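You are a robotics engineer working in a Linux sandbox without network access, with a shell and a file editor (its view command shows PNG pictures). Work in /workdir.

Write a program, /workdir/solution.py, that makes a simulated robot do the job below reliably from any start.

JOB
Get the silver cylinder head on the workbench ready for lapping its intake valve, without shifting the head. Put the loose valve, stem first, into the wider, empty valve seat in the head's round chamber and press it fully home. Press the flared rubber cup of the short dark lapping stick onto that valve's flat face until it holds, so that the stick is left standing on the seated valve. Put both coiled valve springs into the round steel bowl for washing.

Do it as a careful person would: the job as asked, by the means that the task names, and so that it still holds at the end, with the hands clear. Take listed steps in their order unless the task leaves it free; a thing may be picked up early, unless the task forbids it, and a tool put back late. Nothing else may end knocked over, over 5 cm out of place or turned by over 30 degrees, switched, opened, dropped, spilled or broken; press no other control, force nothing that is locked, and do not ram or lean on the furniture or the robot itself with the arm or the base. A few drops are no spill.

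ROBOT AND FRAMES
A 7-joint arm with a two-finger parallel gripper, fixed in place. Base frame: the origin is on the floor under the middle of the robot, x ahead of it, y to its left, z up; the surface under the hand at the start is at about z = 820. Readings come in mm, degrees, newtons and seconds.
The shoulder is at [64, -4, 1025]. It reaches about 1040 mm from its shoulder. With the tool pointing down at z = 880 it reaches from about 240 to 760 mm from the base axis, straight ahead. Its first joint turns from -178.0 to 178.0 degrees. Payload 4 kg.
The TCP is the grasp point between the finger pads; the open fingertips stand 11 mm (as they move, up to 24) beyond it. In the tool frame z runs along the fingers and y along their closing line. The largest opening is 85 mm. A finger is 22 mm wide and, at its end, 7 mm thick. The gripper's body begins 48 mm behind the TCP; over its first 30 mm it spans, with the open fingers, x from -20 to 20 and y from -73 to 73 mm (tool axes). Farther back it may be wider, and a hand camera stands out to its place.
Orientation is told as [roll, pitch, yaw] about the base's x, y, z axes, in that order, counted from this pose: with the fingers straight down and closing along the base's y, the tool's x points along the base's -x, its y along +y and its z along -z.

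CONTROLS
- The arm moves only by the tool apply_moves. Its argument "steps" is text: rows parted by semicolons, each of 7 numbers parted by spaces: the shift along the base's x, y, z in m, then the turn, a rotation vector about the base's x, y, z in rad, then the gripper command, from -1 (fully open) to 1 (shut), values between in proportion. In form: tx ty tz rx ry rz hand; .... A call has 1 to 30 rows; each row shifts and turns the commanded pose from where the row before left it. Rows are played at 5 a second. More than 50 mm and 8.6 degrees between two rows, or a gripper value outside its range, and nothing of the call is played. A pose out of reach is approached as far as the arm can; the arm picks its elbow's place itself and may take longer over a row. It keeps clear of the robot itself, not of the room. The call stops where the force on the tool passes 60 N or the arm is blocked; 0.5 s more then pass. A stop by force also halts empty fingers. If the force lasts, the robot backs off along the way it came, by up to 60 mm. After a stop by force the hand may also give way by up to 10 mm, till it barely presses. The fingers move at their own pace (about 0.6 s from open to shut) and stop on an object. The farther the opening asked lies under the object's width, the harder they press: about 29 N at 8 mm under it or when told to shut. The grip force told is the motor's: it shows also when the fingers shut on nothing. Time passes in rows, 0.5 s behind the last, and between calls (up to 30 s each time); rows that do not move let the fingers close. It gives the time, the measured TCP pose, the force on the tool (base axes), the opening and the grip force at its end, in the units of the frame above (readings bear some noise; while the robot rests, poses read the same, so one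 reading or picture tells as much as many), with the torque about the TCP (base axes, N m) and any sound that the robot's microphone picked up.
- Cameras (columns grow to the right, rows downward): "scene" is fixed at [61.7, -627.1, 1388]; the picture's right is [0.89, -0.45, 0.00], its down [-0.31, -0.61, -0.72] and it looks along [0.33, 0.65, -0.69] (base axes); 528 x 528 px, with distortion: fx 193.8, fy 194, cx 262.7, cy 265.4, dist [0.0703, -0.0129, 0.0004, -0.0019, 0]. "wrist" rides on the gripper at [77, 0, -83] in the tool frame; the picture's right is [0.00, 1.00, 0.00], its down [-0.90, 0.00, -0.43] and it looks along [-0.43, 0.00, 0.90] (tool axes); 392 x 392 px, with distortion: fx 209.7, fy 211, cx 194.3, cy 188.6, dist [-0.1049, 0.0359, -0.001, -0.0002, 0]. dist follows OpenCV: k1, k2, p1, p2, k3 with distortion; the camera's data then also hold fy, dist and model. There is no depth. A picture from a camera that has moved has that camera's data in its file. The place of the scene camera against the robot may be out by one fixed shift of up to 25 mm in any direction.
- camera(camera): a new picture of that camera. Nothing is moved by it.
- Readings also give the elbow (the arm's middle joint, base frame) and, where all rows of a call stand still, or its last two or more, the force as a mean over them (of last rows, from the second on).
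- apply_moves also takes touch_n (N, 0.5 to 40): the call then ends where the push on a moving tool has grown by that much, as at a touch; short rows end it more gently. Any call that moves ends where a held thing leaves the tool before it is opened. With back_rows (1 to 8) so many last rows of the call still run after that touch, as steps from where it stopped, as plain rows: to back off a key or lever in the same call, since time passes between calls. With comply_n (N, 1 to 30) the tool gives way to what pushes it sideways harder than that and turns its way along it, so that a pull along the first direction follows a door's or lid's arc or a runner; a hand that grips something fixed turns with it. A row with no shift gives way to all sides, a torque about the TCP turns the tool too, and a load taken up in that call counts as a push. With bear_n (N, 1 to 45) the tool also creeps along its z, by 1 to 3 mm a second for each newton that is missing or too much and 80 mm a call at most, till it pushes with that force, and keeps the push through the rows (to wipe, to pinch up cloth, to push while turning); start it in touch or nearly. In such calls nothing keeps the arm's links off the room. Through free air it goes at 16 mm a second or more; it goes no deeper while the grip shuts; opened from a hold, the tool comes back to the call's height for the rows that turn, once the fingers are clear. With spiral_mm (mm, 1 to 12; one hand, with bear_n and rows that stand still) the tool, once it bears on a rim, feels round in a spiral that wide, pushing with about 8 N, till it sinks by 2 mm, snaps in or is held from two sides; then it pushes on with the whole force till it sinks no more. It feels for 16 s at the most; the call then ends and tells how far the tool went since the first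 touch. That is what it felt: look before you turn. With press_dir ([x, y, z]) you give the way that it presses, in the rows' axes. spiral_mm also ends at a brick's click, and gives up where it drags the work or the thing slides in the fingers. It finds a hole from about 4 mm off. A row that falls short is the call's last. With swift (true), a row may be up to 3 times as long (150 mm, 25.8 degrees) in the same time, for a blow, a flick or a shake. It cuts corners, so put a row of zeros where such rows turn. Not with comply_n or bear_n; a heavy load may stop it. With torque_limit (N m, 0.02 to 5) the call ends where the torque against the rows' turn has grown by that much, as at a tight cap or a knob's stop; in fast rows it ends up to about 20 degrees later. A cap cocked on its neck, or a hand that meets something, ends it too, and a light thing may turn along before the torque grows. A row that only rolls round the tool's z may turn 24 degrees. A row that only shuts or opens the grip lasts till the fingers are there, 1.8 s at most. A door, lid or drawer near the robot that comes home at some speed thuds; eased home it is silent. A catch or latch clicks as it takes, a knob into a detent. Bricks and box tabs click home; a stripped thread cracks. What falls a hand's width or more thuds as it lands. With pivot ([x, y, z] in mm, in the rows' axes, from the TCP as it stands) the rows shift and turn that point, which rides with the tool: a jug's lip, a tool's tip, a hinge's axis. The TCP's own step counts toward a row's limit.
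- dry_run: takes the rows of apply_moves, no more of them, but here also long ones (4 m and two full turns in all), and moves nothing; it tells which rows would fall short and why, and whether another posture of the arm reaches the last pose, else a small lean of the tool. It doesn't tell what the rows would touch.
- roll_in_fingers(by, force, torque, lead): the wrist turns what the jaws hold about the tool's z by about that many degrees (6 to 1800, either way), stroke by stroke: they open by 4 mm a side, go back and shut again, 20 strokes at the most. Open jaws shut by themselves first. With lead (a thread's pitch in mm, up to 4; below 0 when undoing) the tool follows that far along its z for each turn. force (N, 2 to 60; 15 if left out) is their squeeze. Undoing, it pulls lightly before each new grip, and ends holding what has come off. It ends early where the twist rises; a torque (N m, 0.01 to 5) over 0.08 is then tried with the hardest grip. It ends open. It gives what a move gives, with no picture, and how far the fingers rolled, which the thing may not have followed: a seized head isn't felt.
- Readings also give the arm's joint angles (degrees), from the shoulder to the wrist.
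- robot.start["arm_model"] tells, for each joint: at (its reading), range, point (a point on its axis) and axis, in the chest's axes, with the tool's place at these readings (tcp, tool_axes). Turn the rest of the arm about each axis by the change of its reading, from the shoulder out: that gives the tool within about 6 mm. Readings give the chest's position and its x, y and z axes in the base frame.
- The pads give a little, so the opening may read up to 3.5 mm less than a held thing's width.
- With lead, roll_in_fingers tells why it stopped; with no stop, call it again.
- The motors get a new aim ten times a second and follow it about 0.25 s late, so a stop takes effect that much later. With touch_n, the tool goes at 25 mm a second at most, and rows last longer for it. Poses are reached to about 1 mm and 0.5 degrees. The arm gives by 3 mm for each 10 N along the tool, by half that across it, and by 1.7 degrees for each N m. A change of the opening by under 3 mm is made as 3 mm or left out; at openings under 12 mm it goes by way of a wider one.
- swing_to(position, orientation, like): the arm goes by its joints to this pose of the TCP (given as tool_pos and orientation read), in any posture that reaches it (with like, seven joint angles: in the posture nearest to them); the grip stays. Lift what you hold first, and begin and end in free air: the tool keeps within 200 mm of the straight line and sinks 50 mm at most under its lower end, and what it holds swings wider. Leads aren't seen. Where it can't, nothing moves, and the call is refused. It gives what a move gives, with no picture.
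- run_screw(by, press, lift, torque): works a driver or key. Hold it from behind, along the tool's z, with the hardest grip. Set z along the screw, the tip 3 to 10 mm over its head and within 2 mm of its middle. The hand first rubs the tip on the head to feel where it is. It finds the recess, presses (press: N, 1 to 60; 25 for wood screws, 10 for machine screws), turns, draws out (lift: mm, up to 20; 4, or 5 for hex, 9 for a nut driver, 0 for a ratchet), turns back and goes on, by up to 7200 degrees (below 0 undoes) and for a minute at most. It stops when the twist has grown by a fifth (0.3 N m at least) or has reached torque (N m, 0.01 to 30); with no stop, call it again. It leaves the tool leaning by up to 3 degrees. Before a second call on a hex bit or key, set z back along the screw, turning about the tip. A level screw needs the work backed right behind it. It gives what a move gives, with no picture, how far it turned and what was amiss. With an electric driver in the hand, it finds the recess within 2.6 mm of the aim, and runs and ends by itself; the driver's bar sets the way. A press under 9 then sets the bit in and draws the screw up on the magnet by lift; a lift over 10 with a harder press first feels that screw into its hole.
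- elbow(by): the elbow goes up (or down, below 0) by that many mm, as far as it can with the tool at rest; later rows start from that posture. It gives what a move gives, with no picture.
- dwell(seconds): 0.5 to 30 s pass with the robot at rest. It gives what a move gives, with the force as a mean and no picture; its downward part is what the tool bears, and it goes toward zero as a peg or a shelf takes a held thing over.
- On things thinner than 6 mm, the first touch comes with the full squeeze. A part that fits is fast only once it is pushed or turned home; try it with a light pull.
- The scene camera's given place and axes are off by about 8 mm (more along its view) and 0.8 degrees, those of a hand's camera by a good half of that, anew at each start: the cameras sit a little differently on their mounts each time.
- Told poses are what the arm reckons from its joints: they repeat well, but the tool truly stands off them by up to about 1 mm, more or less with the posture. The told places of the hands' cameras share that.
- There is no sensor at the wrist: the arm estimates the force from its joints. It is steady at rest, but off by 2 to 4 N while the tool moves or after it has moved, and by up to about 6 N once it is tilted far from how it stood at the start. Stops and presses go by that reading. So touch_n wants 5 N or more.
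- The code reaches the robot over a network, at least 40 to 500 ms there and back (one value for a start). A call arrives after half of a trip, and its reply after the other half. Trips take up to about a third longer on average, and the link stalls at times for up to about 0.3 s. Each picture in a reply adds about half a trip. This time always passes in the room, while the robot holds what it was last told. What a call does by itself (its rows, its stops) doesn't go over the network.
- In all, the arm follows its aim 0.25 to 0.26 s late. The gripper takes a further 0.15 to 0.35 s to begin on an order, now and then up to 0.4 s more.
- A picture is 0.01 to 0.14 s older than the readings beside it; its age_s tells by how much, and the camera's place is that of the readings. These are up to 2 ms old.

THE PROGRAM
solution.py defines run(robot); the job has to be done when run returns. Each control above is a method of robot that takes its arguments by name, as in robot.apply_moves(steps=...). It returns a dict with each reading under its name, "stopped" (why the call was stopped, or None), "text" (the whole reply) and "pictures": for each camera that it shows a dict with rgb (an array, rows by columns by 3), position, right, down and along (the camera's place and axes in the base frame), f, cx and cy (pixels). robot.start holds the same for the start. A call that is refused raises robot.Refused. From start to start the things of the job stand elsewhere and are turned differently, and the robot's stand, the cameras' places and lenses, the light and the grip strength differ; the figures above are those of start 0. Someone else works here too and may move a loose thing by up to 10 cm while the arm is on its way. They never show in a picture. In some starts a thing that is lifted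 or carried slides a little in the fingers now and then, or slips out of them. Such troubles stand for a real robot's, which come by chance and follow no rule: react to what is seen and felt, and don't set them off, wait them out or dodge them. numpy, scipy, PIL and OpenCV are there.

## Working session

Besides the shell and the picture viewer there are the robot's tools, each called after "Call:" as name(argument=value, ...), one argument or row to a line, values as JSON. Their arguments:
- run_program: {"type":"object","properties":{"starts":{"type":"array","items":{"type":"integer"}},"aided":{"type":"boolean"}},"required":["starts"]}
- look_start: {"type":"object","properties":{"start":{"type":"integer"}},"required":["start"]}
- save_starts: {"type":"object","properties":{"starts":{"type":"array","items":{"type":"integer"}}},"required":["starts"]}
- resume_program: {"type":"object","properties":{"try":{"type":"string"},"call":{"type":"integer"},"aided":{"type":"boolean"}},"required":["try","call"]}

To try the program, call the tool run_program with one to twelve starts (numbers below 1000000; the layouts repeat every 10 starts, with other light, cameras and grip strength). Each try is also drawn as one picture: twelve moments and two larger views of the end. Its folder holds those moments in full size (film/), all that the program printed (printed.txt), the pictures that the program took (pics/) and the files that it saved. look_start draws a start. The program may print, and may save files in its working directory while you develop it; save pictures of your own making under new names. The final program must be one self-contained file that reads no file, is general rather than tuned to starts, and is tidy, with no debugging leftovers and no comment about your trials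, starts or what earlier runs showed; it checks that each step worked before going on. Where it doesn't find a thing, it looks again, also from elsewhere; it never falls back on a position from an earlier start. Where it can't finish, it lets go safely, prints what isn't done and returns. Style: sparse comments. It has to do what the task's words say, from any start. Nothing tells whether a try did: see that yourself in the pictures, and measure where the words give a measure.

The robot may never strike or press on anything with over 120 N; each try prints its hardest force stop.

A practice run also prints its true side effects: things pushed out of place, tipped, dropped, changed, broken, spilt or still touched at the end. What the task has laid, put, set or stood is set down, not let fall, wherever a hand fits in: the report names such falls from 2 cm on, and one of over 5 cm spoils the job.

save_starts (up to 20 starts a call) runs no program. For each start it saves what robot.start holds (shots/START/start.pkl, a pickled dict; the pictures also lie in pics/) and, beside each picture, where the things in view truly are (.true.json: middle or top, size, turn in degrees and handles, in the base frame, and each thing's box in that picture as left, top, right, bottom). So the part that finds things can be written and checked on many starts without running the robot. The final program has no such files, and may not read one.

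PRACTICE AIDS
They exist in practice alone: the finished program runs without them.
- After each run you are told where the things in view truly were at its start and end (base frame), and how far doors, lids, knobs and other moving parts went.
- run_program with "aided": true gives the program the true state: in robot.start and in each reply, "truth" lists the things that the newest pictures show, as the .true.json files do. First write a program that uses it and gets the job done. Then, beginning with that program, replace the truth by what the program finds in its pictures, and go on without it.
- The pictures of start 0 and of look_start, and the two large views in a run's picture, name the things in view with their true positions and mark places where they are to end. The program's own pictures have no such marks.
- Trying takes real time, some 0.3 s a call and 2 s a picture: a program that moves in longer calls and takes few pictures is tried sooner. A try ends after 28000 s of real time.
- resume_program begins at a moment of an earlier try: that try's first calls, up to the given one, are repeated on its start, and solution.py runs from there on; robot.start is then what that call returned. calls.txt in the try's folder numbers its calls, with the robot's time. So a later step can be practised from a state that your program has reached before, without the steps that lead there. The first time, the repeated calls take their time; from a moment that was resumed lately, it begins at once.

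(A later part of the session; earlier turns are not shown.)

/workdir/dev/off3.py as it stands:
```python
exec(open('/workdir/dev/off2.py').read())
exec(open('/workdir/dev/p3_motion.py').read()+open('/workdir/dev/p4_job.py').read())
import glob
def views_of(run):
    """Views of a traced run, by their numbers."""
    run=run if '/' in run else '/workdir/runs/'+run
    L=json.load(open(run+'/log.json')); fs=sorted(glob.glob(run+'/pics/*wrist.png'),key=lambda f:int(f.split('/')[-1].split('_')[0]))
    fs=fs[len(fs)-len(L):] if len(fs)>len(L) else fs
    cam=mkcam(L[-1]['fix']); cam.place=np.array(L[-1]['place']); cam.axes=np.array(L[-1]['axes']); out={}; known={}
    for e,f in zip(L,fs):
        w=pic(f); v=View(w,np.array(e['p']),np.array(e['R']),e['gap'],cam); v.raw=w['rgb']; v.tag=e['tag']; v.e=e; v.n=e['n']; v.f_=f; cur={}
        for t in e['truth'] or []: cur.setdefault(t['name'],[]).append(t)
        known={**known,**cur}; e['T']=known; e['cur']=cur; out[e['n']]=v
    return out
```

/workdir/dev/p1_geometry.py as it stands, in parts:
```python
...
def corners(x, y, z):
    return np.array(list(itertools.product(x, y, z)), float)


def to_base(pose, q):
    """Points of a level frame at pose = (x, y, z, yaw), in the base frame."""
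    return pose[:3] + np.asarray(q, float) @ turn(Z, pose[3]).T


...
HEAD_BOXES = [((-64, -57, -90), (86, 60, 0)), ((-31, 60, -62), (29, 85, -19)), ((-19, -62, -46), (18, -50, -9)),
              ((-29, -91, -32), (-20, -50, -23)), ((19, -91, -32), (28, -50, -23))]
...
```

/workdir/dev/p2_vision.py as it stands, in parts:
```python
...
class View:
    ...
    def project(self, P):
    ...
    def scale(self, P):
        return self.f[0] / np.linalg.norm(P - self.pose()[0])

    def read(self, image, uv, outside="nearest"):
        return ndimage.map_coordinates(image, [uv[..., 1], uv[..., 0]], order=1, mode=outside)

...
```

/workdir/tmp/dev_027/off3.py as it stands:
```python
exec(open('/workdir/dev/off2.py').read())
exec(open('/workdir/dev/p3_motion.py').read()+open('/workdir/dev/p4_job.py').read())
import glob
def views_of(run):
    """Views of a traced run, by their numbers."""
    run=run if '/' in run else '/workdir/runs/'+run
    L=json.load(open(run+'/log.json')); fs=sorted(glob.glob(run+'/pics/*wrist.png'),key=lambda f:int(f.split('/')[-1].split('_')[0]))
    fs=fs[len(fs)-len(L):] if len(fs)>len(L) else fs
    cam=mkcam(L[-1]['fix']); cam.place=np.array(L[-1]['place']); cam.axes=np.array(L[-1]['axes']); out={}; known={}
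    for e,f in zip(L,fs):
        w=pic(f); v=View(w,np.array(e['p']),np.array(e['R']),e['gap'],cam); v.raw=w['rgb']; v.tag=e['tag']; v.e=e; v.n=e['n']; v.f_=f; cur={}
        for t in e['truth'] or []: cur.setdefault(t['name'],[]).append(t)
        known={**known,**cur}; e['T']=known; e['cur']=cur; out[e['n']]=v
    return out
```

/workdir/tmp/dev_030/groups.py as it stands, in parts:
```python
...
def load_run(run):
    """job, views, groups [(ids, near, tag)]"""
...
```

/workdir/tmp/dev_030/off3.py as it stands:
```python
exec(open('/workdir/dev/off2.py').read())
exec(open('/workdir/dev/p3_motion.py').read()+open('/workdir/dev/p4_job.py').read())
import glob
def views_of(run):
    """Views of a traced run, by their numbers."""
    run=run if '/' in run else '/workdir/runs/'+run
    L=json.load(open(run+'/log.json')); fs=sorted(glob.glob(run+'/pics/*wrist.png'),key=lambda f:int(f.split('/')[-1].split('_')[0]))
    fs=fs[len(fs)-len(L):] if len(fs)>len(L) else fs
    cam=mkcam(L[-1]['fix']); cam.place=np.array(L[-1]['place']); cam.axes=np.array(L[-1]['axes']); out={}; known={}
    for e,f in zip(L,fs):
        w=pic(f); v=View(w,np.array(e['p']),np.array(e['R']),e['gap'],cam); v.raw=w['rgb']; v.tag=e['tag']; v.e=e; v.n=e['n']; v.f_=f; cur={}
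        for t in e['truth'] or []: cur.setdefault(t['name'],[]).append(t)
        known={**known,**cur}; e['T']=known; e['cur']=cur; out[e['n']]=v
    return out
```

```bash
cd /workdir; sed -n 1,330p dev/p4_job.py
```

```text
# ---------------------------------------------------------------- the job

SWEEPS = [(460, -18, (40, 13, -14, -41)), (560, -42, (-45, -20, 5, 30, 55)), (380, -12, (75, 45, 15, -15, -45, -70))]
HEAD_STANDS = [(210, 0, -25), (140, 0, -40), (160, -80, -20), (160, 80, -20), (170, 0, 0), (160, 40, -45), (160, -40, -45)]
PART_STANDS = [(225, 35, -42), (225, -50, -10), (225, -35, -42), (225, 50, -10), (225, 0, -25), (225, 20, -55),
               (225, -20, -55), (225, 90, -10), (225, -90, -10), (220, 0, 0), (220, 80, -45), (220, -80, -45)]
SEAT_STANDS = [(175, 0, -22), (175, 40, -25), (175, -40, -25), (200, 0, -35)]
SIDE_STANDS = [(185, 35, -55), (185, -35, -55), (185, 0, -55), (225, 60, -50), (225, -60, -50)]
BESIDE_HEAD = [(0, -85, 0), (110, 0, 0), (0, 105, 0), (-90, 0, 0)]
TOP_STANDS = [(225, 0, -18), (225, 40, -25), (225, -40, -25), (225, 90, -18), (225, -90, -18), (225, 0, -5)]


class Job:
    def __init__(self, robot):
        self.robot = robot
        self.bench = Bench(robot.start["pictures"]["scene"]["position"])
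        self.arm = Arm(robot, self.bench)
        self.overview, self.last_seen = [], {}
        self.fitted = []  # points of the parts that are in place on the head
        self.checked = []  # possible parts that have been inspected
        self.failed = []  # places where the part being fetched was not got hold of
        self.blocked = []  # tool poses that did not lead to a grip

    # finding things

    def sweep(self, radius, lean, bearings):
        """Pictures from an arc high over the bench."""
        middle = np.r_[SHOULDER[:2], self.bench.z + 290]
        return [self.arm.view() for angle in bearings
                if self.arm.visit(middle + radius * heading(angle), tool_axes(angle + 180, lean), 60)]

    def find_head(self):
        bench = self.bench
        self.arm.unwind()
        for sweep, rise in itertools.product(SWEEPS, (0, 35, -35)):
            if rise == 0:
                views = self.sweep(*sweep)
                self.overview += views
            fits = [head_in(view, BENCH_Z + HEAD_HEIGHT + rise, range(0, 360, 4)) for view in views]
            pose, share = max(fits, key=lambda fit: fit[1], default=(None, 0))
            if share > 0.45:
                bench.head = pose
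                close, sides = self.arm.look(pose[:3], HEAD_STANDS, 5), self.arm.look(pose[:3], SIDE_STANDS, 2)
                if self.calibrate(self.overview + close + sides):
                    self.overview += close[:1] + sides
                    self.find_tray(self.overview)
                    bench.bowl = next(iter(self.rough_bowls(self.overview)), None)
                    return True
                bench.head = None
        return False

    def calibrate(self, views):
        """Fits the head's pose and the camera's mount together to where each view has the head."""
        bench, camera = self.bench, self.arm.camera
        camera.fix, marks = np.zeros(6), []
        for view in views:
            pose, share = head_in(view, bench.head[2], bench.head[3] + np.array([-3, 0, 3]), bench.head)
            if share > 0.45:
                marks.append((view, flat_outline(HEAD, pose, view)[0]))
        if len(marks) < 4:
            return False

        def misfit(x):
            camera.fix = x[4:]
            errors = [(flat_outline(HEAD, x[:4], view)[0] - uv)[view.shows(uv)].ravel() for view, uv in marks]
            return np.r_[np.arcsinh(np.concatenate(errors)) / 6, (x / sigma)[4:]]

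        sigma = np.array([20, 20, 15, 10, 5, 5, 10, 0.5, 0.5, 0.5])
        fit = optimize.least_squares(misfit, np.r_[bench.head, np.zeros(6)], x_scale=sigma)
        good = np.median(np.abs(fit.fun)) < 0.2
        camera.fix = fit.x[4:] * good
        if good:
            bench.head, bench.z = fit.x[:4], fit.x[2] - HEAD_HEIGHT
        return good

    def refit_head(self, views):
        """The head's pose as it appears from where the hand now is."""
        pose, share = fit_flat(HEAD, self.bench.head, (2, 2, 0.5, 0.5), views)
        return pose if share > 0.4 else self.bench.head

    def find_tray(self, views, near=None):
        found = [(score, view, pose) for view in views
                 for score, pose in find_flat(TRAY, self.bench.z + TRAY_HEIGHT, view, range(0, 180, 4), 2.0, 1, near)]
        score, view, pose = max(found, key=lambda f: f[0], default=(0, None, None))
        if score > 0.52:
            self.bench.tray = fit_flat(TRAY, pose, (10, 10, 0.01, 5), [view])[0]

    def rough_bowls(self, views, least=0.42, near=None):
        z, poses = self.bench.z + BOWL_HEIGHT, []
        found = [f for view in views for f in find_flat(BOWL_RIM, z, view.steel(), [0], 2.0, 2, near)]
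        for score, pose in sorted(found, key=lambda f: -f[0]):
            if score > least and all(apart(pose, other) > 60 for other in poses):
                poses.append(pose)
        return poses

    def bowl_places(self):
        if self.bench.bowl is not None:
            yield self.bench.bowl
        for sweep in SWEEPS:
            yield from self.rough_bowls(self.sweep(*sweep))[:3]

    def bowl_in(self, view, near):
        """The bowl's pose from a picture that looks into it, or None."""
        bench = self.bench
        for _, pose in find_flat(BOWL_FLOOR, bench.z + 4, view, [0], 2.0, 2, near):
            pose, share = fit_flat(BOWL_FLOOR, pose, (5, 5, 0.01, 0.01), [view])
            pose[2] = bench.z + BOWL_HEIGHT
            rim = contrast(view.steel(), *flat_outline(BOWL_RIM, pose, view), 3 * view.scale(pose[:3]))
            if share > 0.4 and (rim is None or rim[0] > 0.15):
                return pose
        return None

    def look_into_bowl(self):
        """Finds the bowl anew and returns the springs in it."""
        bench = self.bench
        for guess in self.bowl_places():
            for _ in range(2):
                views = self.clear_views(self.arm.look(np.r_[guess[:2], bench.z + 30], TOP_STANDS, 2))
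                pose = next((p for p in (self.bowl_in(v, guess) for v in views[::-1]) if p is not None), None)
                if pose is not None and apart(pose, guess) < 30:
                    springs = [p for p in self.candidates("spring", views, pose) if p.score > 0 and apart(p.middle, pose) < 62]
                    bench.bowl = pose
                    bench.note("spring", springs, pose, 160)
                    return springs
                guess = next(iter(self.rough_bowls(views)), None) if pose is None else pose
                if guess is None:
                    break
                bench.bowl = guess
        raise Stuck("the bowl is not to be found")

    def clear_views(self, views):
        """Copies of the views, in blue light, with the head and the held part left out."""
        views = [view.blue() for view in views]
        for view in views:
            for low, high in HEAD_BOXES:
                view.hide(to_base(self.bench.head, corners(*zip(low, high))))
            if self.arm.held:
                view.hide(view.p + self.arm.held.points() @ view.R.T)
        return views

    def plausible(self, place):
        return 200 < apart(place, SHOULDER) < 950 and apart(place, self.bench.head) < 560

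    def candidates(self, kind, views, near=None):
        """Possible parts of a kind in the views, the likeliest first."""
        bench, rough = self.bench, []
        for rest, view in itertools.product((r for r in RESTS if r.kind == kind), views):
            for pose in rough_poses(rest, view, bench.z + 1, near):
                part = Part(rest, pose[[0, 1, 3]], bench.floor_at(pose))
                if self.plausible(pose) and part.rate([view]) > -0.3 and part.fit([view]) > -0.15:
                    part.score += part.rate(views)
                    rough.append(part)
        parts = distinct(rough, lambda a, b: a.rest is b.rest and apart(a.at(0), b.at(0)) < 6)[:10]
        for part in parts:
            part.score = part.fit(views) - 0.08 * max(self.failures(part) - 1, 0)
        return distinct(parts, lambda a, b: line_distance(a.middle, b.at(0), b.at(b.body.length)) < 16)

    def sight_line(self, place, stand):
        """Where the line of sight from a stand to a place passes the height of the head's top."""
        p, R = self.arm.aim(place, *stand)
        ray = p + R @ self.arm.camera.place - place
        return place + ray * (self.bench.head[2] - place[2]) / ray[2]

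    def inspect(self, kind, place, again=True):
        """Looks closely at a place; returns the parts of a kind there that are still to be fetched."""
        bench, place = self.bench, np.r_[place[:2], self.bench.z + 20]
        stands = sorted(PART_STANDS, key=lambda stand: -min(bench.outside_head(self.sight_line(place, stand)), 50))
        views = self.clear_views(self.arm.look(place, stands, 2))
        if bench.tray is None or apart(place, bench.tray) < 200:
            self.find_tray(views, place)
        parts = [part for part in self.candidates(kind, views, place) if part.score > 0][:2 if kind == "spring" else 1]
        bench.note(kind, parts, place, 120 if kind == "spring" else np.inf)
        parts = [part for part in parts if self.wanted(part)]
        if again and parts and apart(parts[0].middle, place) > 70:
            return self.inspect(kind, parts[0].middle, False)
        return parts

    def failures(self, part):
        return sum(apart(part.middle, place) < 8 for place in self.failed)

    def wanted(self, part):
        return part.kind != "spring" or not self.bench.in_bowl(part.middle)

    def follow_up(self, kind, views):
        """Inspects the likeliest places that wide views show, each of them once."""
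        parts = [part for part in self.candidates(kind, self.clear_views(views)) if part.score > -0.15 and self.wanted(part)
                 and not any(other.kind == kind and apart(other.middle, part.middle) < 15 for other in self.checked)]
        for part in parts[:2]:
            self.checked.append(part)
            yield self.inspect(kind, part.middle)

    def turned_up(self, kind, changes):
        """Inspects the parts that are new in the overview; one that is plainly new counts even if it looks unusual."""
        parts = self.candidates(kind, self.clear_views(view.only_changed() for view in changes))
        for part in parts:
            part.score += part.newness(changes)
        for part in distinct([p for p in parts if p.score > 0.3 and self.wanted(p)], lambda a, b: apart(a.middle, b.middle) < 60)[:2]:
            yield self.inspect(kind, part.middle)
            if part.newness(changes) > 0.65:
                self.bench.note(kind, [part], part.middle, 15)
                yield [part]

    def on_head(self, kind, changes):
        bench = self.bench
        views = [copy.copy(view) for view in changes if view.shows(view.project(bench.head[None, :3]))]
        for view, part in itertools.product(views, self.fitted):
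            view.hide(part)
        parts = perched(kind, views, bench.head) if len(views) > 1 else []
        bench.note(kind, parts, bench.head, 100)
        return parts

    def searches(self, kind):
        """What ever wider searches turn up: where it last was, where the overview has changed, and all over."""
        if kind in self.last_seen:
            yield self.inspect(kind, self.last_seen[kind])
            changes = [self.arm.view().since(old, self.bench.head[2]) for old in self.overview if self.arm.visit(old.p, old.R)]
            yield from self.turned_up(kind, changes)
            yield self.on_head(kind, changes)
        yield from self.follow_up(kind, self.overview)
        for place in to_base(self.bench.head, BESIDE_HEAD):
            yield self.inspect(kind, place)
        for sweep in SWEEPS:
            yield from self.follow_up(kind, self.sweep(*sweep))

    def find(self, kind):
        parts = next(filter(None, self.searches(kind)), None)
        if parts is None:
            raise Stuck(f"the {kind} is not to be found")
        return parts

    def bare_places(self, near):
        """Places within easy reach that the overview shows as bare wood, well away from unknown things; the best first."""
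        bench = self.bench
        cells = corners(range(80, 880, 5), range(-760, 760, 5), (bench.z,))
        pixels = [(view, view.project(cells)) for view in self.overview]
        seen = np.array([view.shows(uv) for view, uv in pixels])
        tint = np.array([view.tint(uv) for view, uv in pixels])
        usual = np.median(tint[seen & (bench.outside_head(cells) < 200)], 0)
        wood = (seen & (np.linalg.norm(tint - usual, axis=-1) < 0.1)).any(0)
        bare, safe = (5 * ndimage.distance_transform_edt(free.reshape(160, -1)).ravel()
                      for free in (wood, wood | bench.beside_known(cells)))
        merit = 1.5 * np.minimum(bare, 70) + np.minimum(safe, 130) - np.linalg.norm(2 * cells - near - bench.head[:3], axis=1) / 20
        easy = (cells[:, :2] % 40 == 0).all(1) & (np.abs(np.hypot(*(cells - SHOULDER).T[:2]) - 520) < 125)
        return cells[easy][np.argsort(-merit[easy])[:16]]

    # taking and leaving things

    def grasps(self, part):
        """The ways to grip a part that leave room for the hand, the best first: (poses, hold, opening)."""
        bench, rated = self.bench, []
        for (cost, hold), slack in itertools.product(holds(part), (20, 13, 8)):
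            point, R, opening = part.at(hold.s), hold.R, hold.width + slack
            height, slope = point[2] - part.floor, abs(R[2, 0]) + 1e-6
            depth = max(0.8 * height, height - 2.5) - (opening / 2 + 7.5) * abs(R[2, 1])
            if depth < (0.8 if hold.serves else 2.2):
                continue
            inset = min(11, depth / 2 / slope)
            cover = min(11.7, (depth - inset * slope) / -R[2, 2])
            p = point - R @ [np.sign(R[2, 0]) * (inset - 11), 0, fingertip(hold.width) - cover]
            room = min(bench.clearance(self.arm.points(p + rise * Z, R, opening), part) for rise in (0, 15, 35, 55))
            if room > 1.5:
                cost += abs(wrap(yaw_of(R) - easy_yaw(point))) / 40 - min(room, 12) - slack / 3
                cost += 25 * sum(apart(p, q) < 30 and np.trace(R @ S.T) > 2.4 for q, S in self.blocked)
                rated.append((cost, ([(p + 50 * Z, R), (p, R)], hold, opening)))
        options = cheapest(rated)
        return [option for i, option in enumerate(options) if not any(option[1] is other[1] for other in options[:i])]

    def way_out(self, part):
        """The sideways shift that a part needs before it is lifted: none, unless it lies under something."""
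        def headroom(shift):
            return min(self.bench.clearance(part.points() + shift + rise * Z, part) for rise in (36, 50, 70))

        if headroom(0) > -2:
            return np.zeros(3)
        return 3 * Z + max(45 * heading(np.arange(0, 360, 30)), key=lambda shift: headroom(shift) + headroom(shift / 2))

    def grasp(self, part):
        """Takes a part up; None if there is no way to grip it, False if the try failed."""
        arm = self.arm
        options = self.grasps(part)
        arm.opening = WIDTHS[part.kind] + 20
        path, poses = arm.plan(option[0] for option in options)
        if path is None:
            return None
        _, hold, opening = next(option for option in options if option[0] is poses)
        self.last_seen[part.kind] = part.middle
        if not arm.take_route(path):
            self.blocked.append(poses[1])
            return False
        before = copy.copy(part)
        if part.floor < self.bench.head[2]:
            if part.fit([arm.view().blue()], (5, 3, 2, 2)) < -0.25 or apart(part.middle, before.middle) > 6:
                part.x = before.x
                if not self.failures(part):  # it may have been moved; a second inspection settles that
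                    return False
        spin = turn(Z, 0 if part.standing else part.x[2] - before.x[2])
        p = part.at(hold.s) + spin @ (poses[1][0] - before.at(hold.s))
        R = spin @ poses[1][1]
        arm.grip(opening)
        arm.settle(p + 45 * Z, R, 0.8)
        if not arm.feel(p + 3 * Z, R, 8, 5):
            arm.settle(p, R, 0.6)
        if arm.p[2] < p[2] + 6:
            arm.grip(0)
            if abs(arm.gap - hold.width) < 3:
                self.bench.parts.remove(part)
                arm.held = Held(part, hold, arm.p, arm.R)
                free, up = arm.p + self.way_out(part), Z if part.rest.pitch > -20 else -part.pose()[1]
                arm.follow([(free, arm.R), (free + 45 * up, arm.R)], 10)
                return True
            arm.grip(opening)
        self.blocked.append((p, R))
        arm.shift(50 * Z)
        return False

    def nudge(self, part):
        """Pushes a part that cannot be gripped toward free bench with the shut fingers; one that stands topples."""
        arm, bench, body, rated = self.arm, self.bench, part.body, []
        if part.floor > bench.head[2]:
            raise Stuck(f"the {part.kind} lies on the head where it cannot be gripped")
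        spots = [3, 28, body.length - 16] if part.standing else [2, body.length - 1]
        home = self.bare_places(part.middle)[0]
        for way in heading(np.arange(0, 360, 30)):
            free = [bench.clearance(part.points() + k * way, part) for k in (0, 15, 30, 60, 90)]
            strays = apart(part.middle + 60 * way, home) > max(apart(part.middle, home) - 10, 200)
            if min(free) < min(free[0], 5) - 1 or strays and free[0] > 30:
                continue
            for s, spin, lean, roll in itertools.product(spots, range(-120, 121, 30), (0, -25, -45), (0, -25, 25)):
```

```bash
cd /workdir; sed -n '331,$p' dev/p4_job.py; echo -------; sed -n 20,70p dev/p2_vision.py
```

```text
                point = part.at(s)
                R = tool_axes(easy_yaw(point) + spin, lean) @ turn(X, roll)
                tips = corners((-11, 11), (-7.5, 7.5), (fingertip(0),)) @ R.T
                p = point - tips.mean(0) - way * (body.radius(s) + np.ptp(tips @ way) / 2 + 5)
                p[2] = max(part.floor + 2, point[2] - 8) - tips[:, 2].min()
                over = p - 60 * R[:, 2]
                ahead = len(list(itertools.takewhile(lambda q: arm.fits(q, R, 0, part), p + np.outer(range(0, 69, 17), way)))) - 1
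                if ahead > 1 and all(arm.fits(q, R, 0) for q in [*np.linspace(p, over, 4), over + 40 * Z]):
                    cost = abs(spin) / 20 - lean / 5 + abs(roll) / 2.5 - 5 * ahead - min(bench.clearance(arm.points(p, R, 0)), 8)
                    cost -= np.mean(free) / 1.5 + 10 * way @ unit(home - point)
                    cost += s / 2 if part.standing else 20 * (body.radius(s) < 4)
                    rated.append((cost, [(over, R), (p, R), (p + 17 * ahead * way, R)]))
        arm.opening = 0.0
        _, start, end = arm.travel(cheapest(rated))
        if not arm.feel(*start, 8, 5):
            arm.feel(*end, 9, 5)
        self.last_seen[part.kind] = part.middle + arm.p - start[0]
        arm.shift(-50 * arm.R[:, 2])

    def fetch(self, kind):
        """Finds a part and takes it up; one that rests awkwardly is first moved to a better place."""
        self.failed = []
        for _ in range(10):
            parts = self.find(kind)
            taken = next((result for result in map(self.grasp, parts) if result is not None), None)
            if taken is None:
                self.arm.unwind()
                taken = self.grasp(parts[0])
            if taken is None:
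                self.nudge(parts[0])
            elif not taken:
                self.failed.append(self.last_seen[kind])
            elif self.arm.held.serves:
                return
            else:
                self.put_aside()
        raise Stuck(f"the {kind} could not be gripped")

    def resting(self, yaw, middle, floor):
        """The pose in which the held part rests on a floor as it did before."""
        held = self.arm.held
        R = turn(Z, yaw) @ turn(Y, held.grip_pivot - held.x[3]) @ held.grip_tilt
        top, axis = held.pose()
        p = np.r_[middle[:2], 0] - R @ (top + axis * held.body.length / 2)
        p[2] = floor - (held.points() @ R[2]).min()
        return p, R

    def set_down(self, p, R, opening):
        """Lowers the held part till it touches, lets go and rises."""
        arm = self.arm
        if not arm.feel(p + 8 * Z, R, 7, 5):
            arm.feel(p - 3 * Z, R, 5, 1.2)
        arm.grip(opening)
        arm.shift(70 * Z)

    def put_aside(self):
        """Sets the held part down on bare bench, pointing away from the robot where it can."""
        arm, held, rated = self.arm, self.arm.held, []
        for (rank, place), spin in itertools.product(enumerate(self.bare_places(held.part.middle)), range(-150, 151, 30)):
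            p, R = self.resting(easy_yaw(place) + spin, place, self.bench.z)
            top, axis = held.pose()
            room, askew = self.bench.clearance(arm.points(p, R)), wrap(bearing(R @ axis) - bearing(place - SHOULDER))
            regrip = arm.points(p + R @ top + 15 * Z, tool_axes(bearing(R @ axis) + 180, -27), 40)
            cost = abs(spin) / 8 + rank - min(room, 30)
            if not held.part.standing:
                cost += abs(askew) / 4 - min(self.bench.clearance(regrip), 30)
            if room > 5:
                rated.append((cost, [(p + 40 * Z, R), (p, R)]))
        pose = arm.travel(cheapest(rated))[1]
        self.last_seen[held.part.kind] = pose[0]
        self.set_down(*pose, arm.gap + 15)

    def line_up(self, spot):
        """Turns the held part upright and measures it against the head's bare top.

        Returns the tool pose that puts its lower end on a spot of the head.
        """
        arm, held, head = self.arm, self.arm.held, self.bench.head
        for _ in range(3):
            steep = held.x[3] > 20
            spins = (-120, 120, -150, 150, -170, 170, -100, 100) if steep else (wrap(yaw_of(arm.R) - easy_yaw(arm.p)), 0, 40, -40)
            options = []
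            for spin in spins:
                R = held.upright(easy_yaw(head[:3]) + spin)
                ray = R @ (held.end - arm.camera.mount()[0])
                ahead = unit(ray * [1, 1, 0])
                start = to_base(head, BARE_PATCH) + ray * 25 / min(ray[2], -40) - R @ held.end
                end = to_base(head, spot) - R @ held.end - (22 if held.part.kind == "valve" else 0) * Z
                body = hand_points(round(arm.gap))
                if self.bench.clearance(end + body[body[:, 2] < -30] @ R.T) > 6:
                    options.append([(start - 14 * ahead, R), (start, R), (start + 14 * ahead, R), (end, R)])
            poses, views = arm.travel(options), []
            for pose in poses[:3]:
                arm.follow([pose])
                views.append(arm.view())
            before = held.x.copy()
            if not held.measure(views):
                raise Stuck(f"the {held.part.kind} does not sit in the fingers as it should")
            if np.abs(held.x - before)[3:].max() < 4:
                break
        R = held.upright(yaw_of(arm.R))
        return to_base(self.refit_head(views), spot) - R @ held.end, R

    # the valve

    def seat_is_filled(self):
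        """Compares the intake seat with the face of the exhaust valve beside it."""
        bench = self.bench
        views = self.arm.look(bench.head[:3], SEAT_STANDS, 1)
        if not views:
            raise Stuck("the head cannot be looked at")
        bench.head = self.refit_head(views)
        disc = np.vstack([r * heading(np.arange(0, 360, 20)) for r in (2, 4, 6, 8)])
        intake, exhaust = (views[0].shade(to_base(bench.head, seat + disc)) for seat in (SEAT, EXHAUST))
        return np.percentile(intake, 25) > 0.7 * np.median(exhaust)

    def find_guide(self, p, R, misses):
        """Pecks at the likeliest spots around p till the stem goes into the valve guide."""
        arm = self.arm
        spots = np.array(list(itertools.product(np.arange(-4, 4.1, 0.2), repeat=2))) @ [X, Y]
        spread = (spots @ R[:, 1] / 0.6) ** 2 + (spots @ np.cross(R[:, 1], Z) / 1.0) ** 2
        catches = np.linalg.norm(spots[:, None] - spots, axis=2) < 0.7
        arm.settle(np.r_[p[:2], arm.p[2]], R, 1.0)
        arm.settle(p + 36 * Z, R)
        if not arm.sink(32):
            return False
        for _ in range(9):
            missed = sum(np.linalg.norm(spots - miss, axis=1) < 0.7 for miss in misses)
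            belief = (1 + spread / 4) ** -3 * 0.15 ** missed
            arm.settle(p + spots[np.argmax(catches @ belief)] + 3.5 * Z, R, 0.3)
            misses.append((arm.p - p) * [1, 1, 0])
            if arm.sink(10):
                return True
            arm.shift(2 * Z)
        return False

    def insert_valve(self):
        arm, misses = self.arm, []
        for _ in range(3):
            p, R = self.line_up(GUIDE)
            if self.find_guide(p, R, misses):
                fingers = arm.p + finger_parts(arm.gap)[0] @ arm.R.T
                arm.sink(fingers[:, 2].min() - self.bench.head[2] - 1.5)
                arm.grip(34)
                arm.shift(-40 * arm.R[:, 2])
                return
            arm.follow([(np.r_[arm.p[:2], p[2] + 55], arm.R)], 10)
        raise Stuck("the stem does not find the valve guide")

    def press_valve(self):
        """Presses on the valve's face with the shut fingers; tells whether it lies at the seat's height."""
        arm, head = self.arm, self.bench.head
        p = to_base(head, SEAT + 2 * Y) + fingertip(0) * Z
        yaws = sorted((head[3], head[3] + 180), key=lambda yaw: abs(wrap(yaw - easy_yaw(p))))
        arm.opening = 0.0
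        R = arm.travel([(p + 50 * Z, tool_axes(yaw)), (p, tool_axes(yaw))] for yaw in yaws)[0][1]
        arm.settle(p + 40 * Z, R)
        if not arm.feel(p + 6 * Z, R, 7, 4):
            arm.feel(p - 4 * Z, R, 7, 1.2)
        arm.press(22)
        height = arm.p[2] - p[2]
        arm.shift(60 * Z)
        return abs(height) < 2.5

    def seat_valve(self):
        if not self.seat_is_filled():
            self.fetch("valve")
            self.insert_valve()
        if not (self.seat_is_filled() and self.press_valve()):
            return False
        self.fitted.append(to_base(self.bench.head, SEAT + 13 * heading(np.arange(0, 360, 30))))
        return True

    # the stick

    def stick_stands(self):
        """Whether, seen from two sides, a line up from the valve is dark all along against the bright head."""
        head, seat = self.bench.head, to_base(self.bench.head, SEAT)
        stick = Part(next(r for r in RESTS if r.kind == "stick" and r.pitch == -90), [*seat[:2], 0], seat[2])
        self.bench.note("stick", [stick], seat, 30)
        lines = seat + corners(range(-4, 5), range(-4, 5), range(3, 52)).reshape(81, -1, 3)
        top = to_base(head, corners(range(-40, 45, 5), range(-40, 45, 5), (0,)))
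        shades = [view.shade(lines) / np.percentile(view.shade(top), 75) for view in self.arm.look(stick.middle, SIDE_STANDS, 2)]
        if shades and np.percentile(np.hstack(shades), 85, axis=1).min() < 0.5:
            self.fitted.append(stick.points())
            return True
        self.bench.parts.remove(stick)
        return False

    def stand_stick(self):
        arm = self.arm
        self.fetch("stick")
        p, R = self.line_up(SEAT)
        arm.settle(np.r_[p[:2], arm.p[2]], R, 1.0)
        for offset, force in ((0, 12), (4, 12), (-4, 12), (0, 20)):
            spot = p + offset * np.cross(R[:, 1], Z)
            arm.settle(spot + 14 * Z, R)
            arm.feel(spot - 6 * Z, R, 8, 2)
            sounds = arm.text
            arm.press(force)
            if "snap" in sounds + arm.text:
                break
        else:
            raise Stuck("the cup does not take hold")
        arm.grip(40)
        arm.shift(60 * Z)
        self.last_seen["stick"] = p
        return self.stick_stands()

    # the springs

    def lower_into_bowl(self):
        arm, bench, opening = self.arm, self.bench, self.arm.gap + 11
        for _ in range(4):
            rated, before = [], bench.bowl
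            for angle, spin in itertools.product(range(0, 360, 30), range(-90, 91, 30)):
                place = before[:3] + 21 * heading(angle)
                p, R = self.resting(easy_yaw(place) + spin, place, bench.z + 4)
                room = min(bench.clearance(arm.points(p, R, opening)), bench.clearance(arm.points(p, R)))
                rated.append((abs(spin) / 30 - min(room, 16), [(p + 78 * Z, R), (p, R)]))
            p, R = arm.travel(cheapest(rated))[1]
            seen = self.rough_bowls(self.clear_views([arm.view()]), 0.15, before)[:1]
            if not any(apart(pose, before) < 8 for pose in seen):
                self.look_into_bowl()
                if apart(bench.bowl, before) > 8:
                    continue
                arm.travel([[(p + 78 * Z, R)]])
            self.set_down(p, R, opening)
            return
        raise Stuck("the bowl is not where it was seen")

    def wash_springs(self):
        for _ in range(2):
            if len(self.look_into_bowl()) >= 2:
                return True
            self.fetch("spring")
            self.lower_into_bowl()
        return len(self.look_into_bowl()) >= 2

    # the whole

    def attempt(self, step, tries):
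        """Repeats a step till it has worked, with empty fingers after each try; a slip costs a quarter of a try."""
        while tries > 0:
            tries -= 1
            for action in (step, self.recover):
                try:
                    if action():
                        return True
                except (Stuck, Dropped, self.robot.Refused) as trouble:
                    print(f"{action.__name__}: {trouble}")
                    if isinstance(trouble, Dropped):
                        self.last_seen[trouble.kind] = self.arm.p
                        tries += 0.75
        return False

    def recover(self):
        """Empties the hand, onto bare bench or else straight down, and takes it clear."""
        arm = self.arm
        if arm.held:
            with contextlib.suppress(Stuck):
                self.put_aside()
        if arm.held:
            self.last_seen[arm.held.part.kind] = arm.p
            self.set_down(arm.p - (arm.points(arm.p, arm.R)[:, 2].min() - self.bench.z) * Z, arm.R, arm.gap + 15)
        arm.unwind()


def distinct(parts, same):
    """The parts by falling score, without those that repeat a better one."""
    kept = []
    for part in sorted(parts, key=lambda p: -p.score):
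        if not any(same(part, other) for other in kept):
            kept.append(part)
    return kept


def run(robot):
    job = Job(robot)
    head = job.attempt(job.find_head, 2)
    valve = head and job.attempt(job.seat_valve, 4)
    stick = valve and job.attempt(job.stand_stick, 4)
    springs = head and job.attempt(job.wash_springs, 5)
    undone = [what for what, done in (("seating the valve", valve), ("standing the stick on the valve", stick),
                                      ("putting both springs into the bowl", springs)) if not done]
    print("Not done: " + ", ".join(undone) if undone else "All done.")
-------
        view = copy.copy(self)
        view.gray, view.tone = gray, np.log(gray + 10)
        return view

    def blue(self):
        """A copy in which rust and oil do not shine."""
        return self.with_gray(self.rgb[..., 2])

    def steel(self):
        """A copy in which bare steel is light and wood is dark."""
        rgb = cv2.GaussianBlur(self.rgb, (0, 0), 0.7) + 10
        return self.with_gray(100 * (rgb[..., 2] / rgb[..., 0]) ** 2 * (rgb.mean(2) / 100) ** 0.3)

    def since(self, earlier, z):
        """A copy whose gray, from 0 to 1, tells what has changed since an earlier picture from the same pose."""
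        plane = self.middle(z) + corners((-120, 120), (-120, 120), (0,))
        warp = cv2.getPerspectiveTransform(*(view.project(plane).astype(np.float32) for view in (earlier, self)))
        before = cv2.warpPerspective(earlier.tone, warp, self.tone.shape[::-1], borderMode=cv2.BORDER_REPLICATE)
        change = np.abs(self.tone - before - np.median(self.tone - before)) - 0.6 * np.hypot(*np.gradient(before))
        return self.with_gray(np.clip(change / 0.3, 0, 1))

    def only_changed(self):
        view = copy.copy(self)
        view.open = self.open * ndimage.maximum_filter(ndimage.uniform_filter(self.gray, 3) > 0.45, 11)
        return view

    def hide(self, points):
        hull = cv2.convexHull(np.round(self.project(points)).astype(np.int32))
        self.open = cv2.polylines(cv2.fillConvexPoly(self.open.copy(), hull, 0), [hull], True, 0, 3)

    def pose(self):
        place, axes = self.camera.mount()
        return self.p + self.R @ place, self.R @ axes

    def project(self, P):
        eye, axes = self.pose()
        q = (P - eye) @ axes
        n = q[..., :2] / np.maximum(q[..., 2:], 5.0)
        k1, k2, p1, p2, k3 = self.dist
        x, y = np.clip(n[..., 0], -1.3, 1.3), np.clip(n[..., 1], -1.3, 1.3)
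        r = np.minimum(x * x + y * y, 2.2)
        skew = np.stack([2 * p1 * x * y + p2 * (r + 2 * x * x), p1 * (r + 2 * y * y) + 2 * p2 * x * y], -1)
        return (n * (1 + r * (k1 + r * (k2 + r * k3)))[..., None] + skew) * self.f + self.c

    def middle(self, z):
        """Where the middle of the picture's open part lies at height z."""
        eye, axes = self.pose()
        ray = axes @ [0, -0.1, 1]
        return eye + ray * (z - eye[2]) / min(ray[2], -0.2)

    def scale(self, P):
```

```bash
cd /workdir; cat dev/zoom.py; cat dev/trace.py; cat dev/near.py; cat dev/edit.py; ls runs 2>/dev/null | tail -5; ls
```

```text
exec(open('/workdir/dev/groups.py').read())
import sys
# zoom.py run:kind:after_t ...  crops around the true place of a part in later views, with what clear_views hides tinted
rows=[]
for a in sys.argv[1:]:
    run,kind,t0=a.split(':'); job,Vs,g=load_run(run); L=[v for v in Vs.values() if v.e['t']>float(t0)]
    job.bench.head=np.array(L[0].e['head']); ts=[v.e['cur'][NAMES[kind]][0] for v in L if NAMES[kind] in v.e['cur']]
    print(run,len(ts),ts and (ts[0]['centre'],ts[0]['tilt'],to_local(job.bench.head,np.array(ts[0]['centre'])).round()))
    c=np.array(ts[0]['centre']); ims=[]; poses=[]
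    for v in L:
        uv=v.project(c)
        if not v.shows(uv[None])[0] or any(np.linalg.norm(v.pose()[0]-q)<60 for q in poses): continue
        poses.append(v.pose()[0]); w=job.clear_views([v])[0]; im=np.asarray(v.raw)[...,::-1].astype(np.float32); im=np.clip(im*1.3,0,255); im[...,2]+=40*(w.open<0.5)
        k=int(130*v.scale(c)); im=cv2.resize(cv2.getRectSubPix(np.clip(im,0,255).astype(np.uint8),(k,k),tuple(map(float,uv))),(190,190),interpolation=cv2.INTER_CUBIC)
        cv2.putText(im,'V%d'%v.n,(3,14),0,0.5,(0,255,255),1); ims.append(im)
    rows.append(np.hstack((ims+[np.zeros((190,190,3),np.uint8)]*8)[:8]))
cv2.imwrite('/workdir/tmp/a.png',np.vstack(rows))


# ======== development trace (not part of the final program)
import json as _json, time as _time, pickle as _pickle
np.set_printoptions(precision=2, suppress=True, linewidth=220)
_S = dict(depth=0, truth={}, pics=[], t=0, stack=[], job=None, cpu=_time.process_time())
_NAMES = {'valve': 'intake valve', 'stick': 'lapping stick', 'spring': 'valve spring'}
def _f(v):
    if isinstance(v, Part):
        s = '%s/%s %s %.2f' % (v.kind, 'S' if v.standing else 'L%d' % v.rest.pitch, np.r_[v.middle, wrap(v.x[2])].round(1), v.score)
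        ts = _S['truth'].get(_NAMES[v.kind])
        if ts: s += ' err%s' % min((v.middle - t['centre'] for t in ts), key=np.linalg.norm).round(1)
        return '<' + s + '>'
    if isinstance(v, View): return 'V%d' % getattr(v, 'n', -1)
    if isinstance(v, np.ndarray) and v.shape == (3, 3):
        return 'R(%.0f,%.1f)' % (wrap(yaw_of(v)), -np.degrees(np.arctan2(v[2, 0], -v[2, 2])))
    if isinstance(v, (list, tuple)): return '[' + ', '.join(_f(a) for a in v[:3 if v and isinstance(v[0], Part) else 6]) + ']'
    if isinstance(v, (float, np.floating)): return '%.2f' % v
    return str(v)
import builtins as _b
def _say(*a):
    with open('trace.txt', 'a') as f: f.write('%6.1f ' % _S['t'] + ' ' * _S['depth'] + ' '.join(_f(x) for x in a) + '\n')
def print(*a): _b.print(*a); _say('PRINT', *a)
def _wrapm(cls, name, pre=True, post=None):
    f = getattr(cls, name)
    @functools.wraps(f)
    def g(self, *a, **k):
        if pre: _say(name, *a)
        _S['depth'] += 1; _S['stack'].append(name)
        try: r = f(self, *a, **k)
        finally: _S['depth'] -= 1; _S['stack'].pop()
        if r is not None or post: _say(' =', name, *([] if pre else a), '->', r, *(post(self, *a) if post else ()))
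        return r
    setattr(cls, name, g)
_take = Arm.take
def _take2(self, r):
    _S['t'] = r['t']; _S['reply'] = r
    if _S['job']: _S['elbow'] = min(_S.get('elbow', 9999), r['elbow'][2]); _S['roll'] = max(_S.get('roll', 0), *np.abs(r['joint angles'][::2]))
    if _S['job'] and ('heard' in r['text'] or 'reach' in r['text'] or (r['stopped'] and 'as much as was asked' not in r['stopped'])):
        _say('!!', r['tool_pos'], r['ft_force'], r['finger_gap'], [l[:110] for l in r['text'].split('\n') if not l.startswith(('t:', 'tool_pos', 'orient', 'ft_', 'finger', 'gripper_f', 'joint', 'elbow', 'chest', 'truth'))])
    _take(self, r)
Arm.take = _take2
def _view(self):
    r = self.robot.camera(camera='wrist'); pic = r['pictures']['wrist']; cur = {}
    for t in r.get('truth') or []: cur.setdefault(t['name'], []).append(t)
    _S['truth'].update(cur)
    v = View(pic, self.p, self.R, self.gap, self.camera); v.n = len(_S['pics']) + 1
    _S['pics'].append(dict(n=v.n, tag='/'.join(_S['stack']), p=self.p.tolist(), R=self.R.tolist(), gap=self.gap, t=_S['t'], q=_S['reply']['joint angles'], truth=r.get('truth'), fix=self.camera.fix.tolist(),
        held=None if not self.held else [self.held.part.kind] + self.held.x.tolist(), head=None if self.bench.head is None else self.bench.head.tolist(),
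        place=self.camera.place.tolist(), axes=self.camera.axes.tolist(), res=(np.array(pic['position']) - self.p - self.R @ self.camera.place).tolist()))
    _json.dump(_S['pics'], open('log.json', 'w'))
    if v.n > _S.get('limit', 130): raise _Enough
    return v
Arm.view = _view
def _held_err(self, *a):
    job = _S['job']; ts = _S['truth'].get(_NAMES[self.part.kind]); top, axis = self.pose(); v = a[0][-1]
    mid = v.p + v.R @ (top + axis * self.body.length / 2)
    return [self.x] + ([] if not ts else ['err', mid - ts[0]['centre'], 'tilt', ts[0]['tilt'], np.degrees(np.arccos(-(v.R @ axis)[2]))])
for _n in ('find_head', 'seat_valve', 'stand_stick', 'wash_springs', 'fetch', 'nudge', 'inspect', 'on_head', 'grasp', 'put_aside', 'line_up', 'find_guide', 'press_valve', 'lower_into_bowl', 'look_into_bowl'):
    _wrapm(Job, _n)
_uw = Arm.unwind
def _uw2(self):
    _say('unwind', self.joints, self.elbow, self.p); _uw(self); _say(' unwound', self.joints)
Arm.unwind = _uw2
for _n in ('candidates', 'rough_bowls', 'bowl_in', 'seat_is_filled', 'stick_stands', 'refit_head', 'sweep'):
    _wrapm(Job, _n, False)
_wrapm(Job, 'calibrate', False, lambda s, *a: [s.bench.head, s.arm.camera.fix])
_wrapm(Job, 'find_tray', False, lambda s, *a: [s.bench.tray])
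_wrapm(Job, 'set_down', True)
_wrapm(Held, 'measure', False, _held_err)
_wrapm(Part, 'fit', False) if False else None
_wrapm(Arm, 'sink', False, lambda s, *a: [s.p, _S['reply']['ft_force']])
_wrapm(Arm, 'feel', False, lambda s, *a: [s.p, _S['reply']['ft_force']])
_wrapm(Arm, 'press', False, lambda s, *a: [s.p, _S['reply']['ft_force']])
_wrapm(Arm, 'grip', False, lambda s, *a: [s.gap, s.p, s.R])
_hi = Held.__init__
def _hi2(self, part, hold, p, R):
    _hi(self, part, hold, p, R); _say('HOLD s', hold.s, hold.serves, 'roll', np.degrees(np.arcsin(hold.R[2, 1])))
Held.__init__ = _hi2
_wrapm(Job, 'way_out', False)
_tr = Arm.take_route
def _tr2(self, path):
    ok = _tr(self, path)
    if not ok: _say('!! BLOCKED', path[-1][0], path[-1][1])
    return ok
Arm.take_route = _tr2
_wrapm(Part, 'newness', False, lambda s, *a: [s])
_fit = Part.fit
def _fit2(self, views, *a):
    r = _fit(self, views, *a)
    if _S['stack'][-1] in ('grasp', 'stick_stands'): _say('fit', views, self)
    return r
Part.fit = _fit2
_init = Job.__init__
def _init2(self, robot):
    _init(self, robot); _S['job'] = self
Job.__init__ = _init2
_run = run
class _Enough(Exception): pass
def run(robot):
    try: _run(robot)
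    except _Enough: print('GAVE UP (picture limit)')
    print('cpu', round(_time.process_time() - _S['cpu']), 'pics', len(_S['pics']), 'elbow', _S['elbow'], 'roll', _S['roll'])


# ======== development: parts left beside the head on purpose, to practise the recovery
_S['limit'] = 130
_lu = Job.line_up
def _lu2(self, spot):
    arm, b = self.arm, self.bench
    if 'rng' not in _S: _S['rng'] = np.random.default_rng(int(self.robot.start['pictures']['wrist']['rgb'].astype(np.int64).sum()) + 1); _S['todo'] = dict(valve=1, stick=1)
    kind, rng = arm.held.part.kind, _S['rng']
    if not _S['todo'].get(kind): return _lu(self, spot)
    _S['todo'][kind] -= 1
    opts = []
    while len(opts) < 12:
        a = bearing(arm.held.part.middle - b.head[:3]) + rng.normal(0, 45)
        c = b.head[:3] + heading(a) * rng.uniform(70, 150); c[2] = b.z + 10
        if not 15 < b.outside_head(c[None])[0] < 45: continue
        R = tool_axes(easy_yaw(c) + rng.uniform(-100, 100), rng.uniform(-45, 0)); top, axis = arm.held.pose()
        for h in range(5, 80, 10):
            p = c - R @ (top + 33 * axis); p[2] += b.z + h - arm.points(p, R)[:, 2].min()
            if all(b.clearance(arm.points(p + k * Z, R, g)) > 6 for k in (0, 20, 40, 60) for g in (None, 40)): opts.append([(p, R)]); break
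    arm.travel(opts); arm.held = None; arm.grip(40); _say('FORCED DROP', kind, arm.p); arm.shift(80 * Z)
    raise Dropped(kind)
Job.line_up = _lu2
Job.wash_springs = lambda self: True
class F:
    def __init__(s,p): s.p='/workdir/dev/'+p; s.s=open(s.p).read()
    def rep(s,a,b):
        assert s.s.count(a)==1,(s.s.count(a),a)
        s.s=s.s.replace(a,b); open(s.p,'w').write(s.s); return s
    def between(s,a,b,new):
        assert s.s.count(a)==1,(s.s.count(a),a)
        i=s.s.index(a); j=s.s.index(b,i+len(a)); s.s=s.s[:i]+new+s.s[j:]; open(s.p,'w').write(s.s); return s
G,V,M,J,T=[F(p) for p in('p1_geometry.py','p2_vision.py','p3_motion.py','p4_job.py','trace.py')]
032_start235
032_start237
032_start239
032_start241
032_start243
dev
pics
runs
shots
solution.py
start0
tmp
```

```bash
cd /workdir; cat dev/groups.py; cat > dev/hull.py <<'EOF'
exec(open('/workdir/dev/groups.py').read())
import sys
# hull.py run n n n : pictures of the head with the outline of the given solids
def solids():
    return globals().get('HEAD_SOLIDS') or [corners(*zip(*b)) for b in HEAD_BOXES]
ims=[]
for a in sys.argv[1:]:
    run,ns=a.split(':'); job,Vs,g=load_run(run)
    head=np.array([v.e['head'] for v in Vs.values() if v.e['head']][-1])
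    for n in ns.split(','):
        v=Vs[int(n)]; c=to_base(head,[10,0,-35]); uv=v.project(c); k=int(230*v.scale(c)); Z_=480/k
        im=np.clip(np.asarray(v.raw)[...,::-1]*1.2,0,255).astype(np.uint8)
        im=cv2.resize(cv2.getRectSubPix(im,(k,k),tuple(map(float,uv))),(480,480),interpolation=cv2.INTER_CUBIC)
        for s in solids():
            q=(v.project(to_base(head,s))-uv+k/2)*Z_
            cv2.polylines(im,[cv2.convexHull(np.int32(q*8))],True,(0,255,0),1,cv2.LINE_AA,3)
        cv2.putText(im,'%s V%d'%(run[-8:],v.n),(3,14),0,0.5,(0,255,255),1); ims.append(im)
while len(ims)%3: ims.append(np.zeros_like(ims[0]))
cv2.imwrite('/workdir/tmp/a.png',np.vstack([np.hstack(ims[i:i+3]) for i in range(0,len(ims),3)]))
EOF
python3 dev/hull.py 032_start233:5,6,7,8,9,10,11 032_start237:7,8
```

```text
exec(open('/workdir/dev/off3.py').read())
import re,os,pickle
cal2=json.load(open('/workdir/tmp/cal2.json'))
NAMES={'valve':'intake valve','stick':'lapping stick','spring':'valve spring'}
def load_run(run):
    """job, views, groups [(ids, near, tag)]"""
    Vs=views_of(run); job=Job.__new__(Job); b=job.bench=Bench([0,0,3000]); L=list(Vs.values())
    if run in cal2: L[0].camera.fix=np.array(cal2[run]['fix']); b.head=np.array(cal2[run]['head'])
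    else: b.head=np.array(L[10].e['head'])
    b.z=b.head[2]-90; job.arm=types.SimpleNamespace(held=None,camera=L[0].camera)
    T={}
    for v in L[:12]: T={**v.e['T'],**T}
    b.bowl=np.r_[T['steel wash bowl'][0]['centre'][:2],b.z+59,0]
    t=T['steel valve tray'][0]; b.tray=np.r_[t['centre'][:2],b.z+44,t['yaw']]
    groups={}
    for l in open('/workdir/runs/'+run+'/trace.txt'):
        m=re.search(r'candidates (\w+) \[([V\d, ]+)\] (\[[^\]]*\] )?->',l) or re.search(r'(?:GROUP|AGAIN) (\w+) \[([V\d, ]+)\]( \[[^\]]*\])?',l)
        if m:
            ids=tuple(int(a[1:]) for a in m[2].split(', '))
            if max(ids)>len(Vs) or any(Vs[i].e['held'] for i in ids): continue
            groups[ids]=None if not m[3] else np.array(m[3].strip('[] ').split(),float)[:3]
    return job,Vs,groups
def truths(views,kind):
    ts=[]
    for v in views[::-1]:
        for t in v.e['cur'].get(NAMES[kind],[]):
            if all(np.linalg.norm(np.subtract(t['centre'],o['centre']))>8 for o in ts): ts.append(t)
    return ts
TRACED=sorted(os.path.basename(r) for r in glob.glob('/workdir/runs/0*') if os.path.exists(r+'/trace.txt') and os.path.basename(r)>'019')
```

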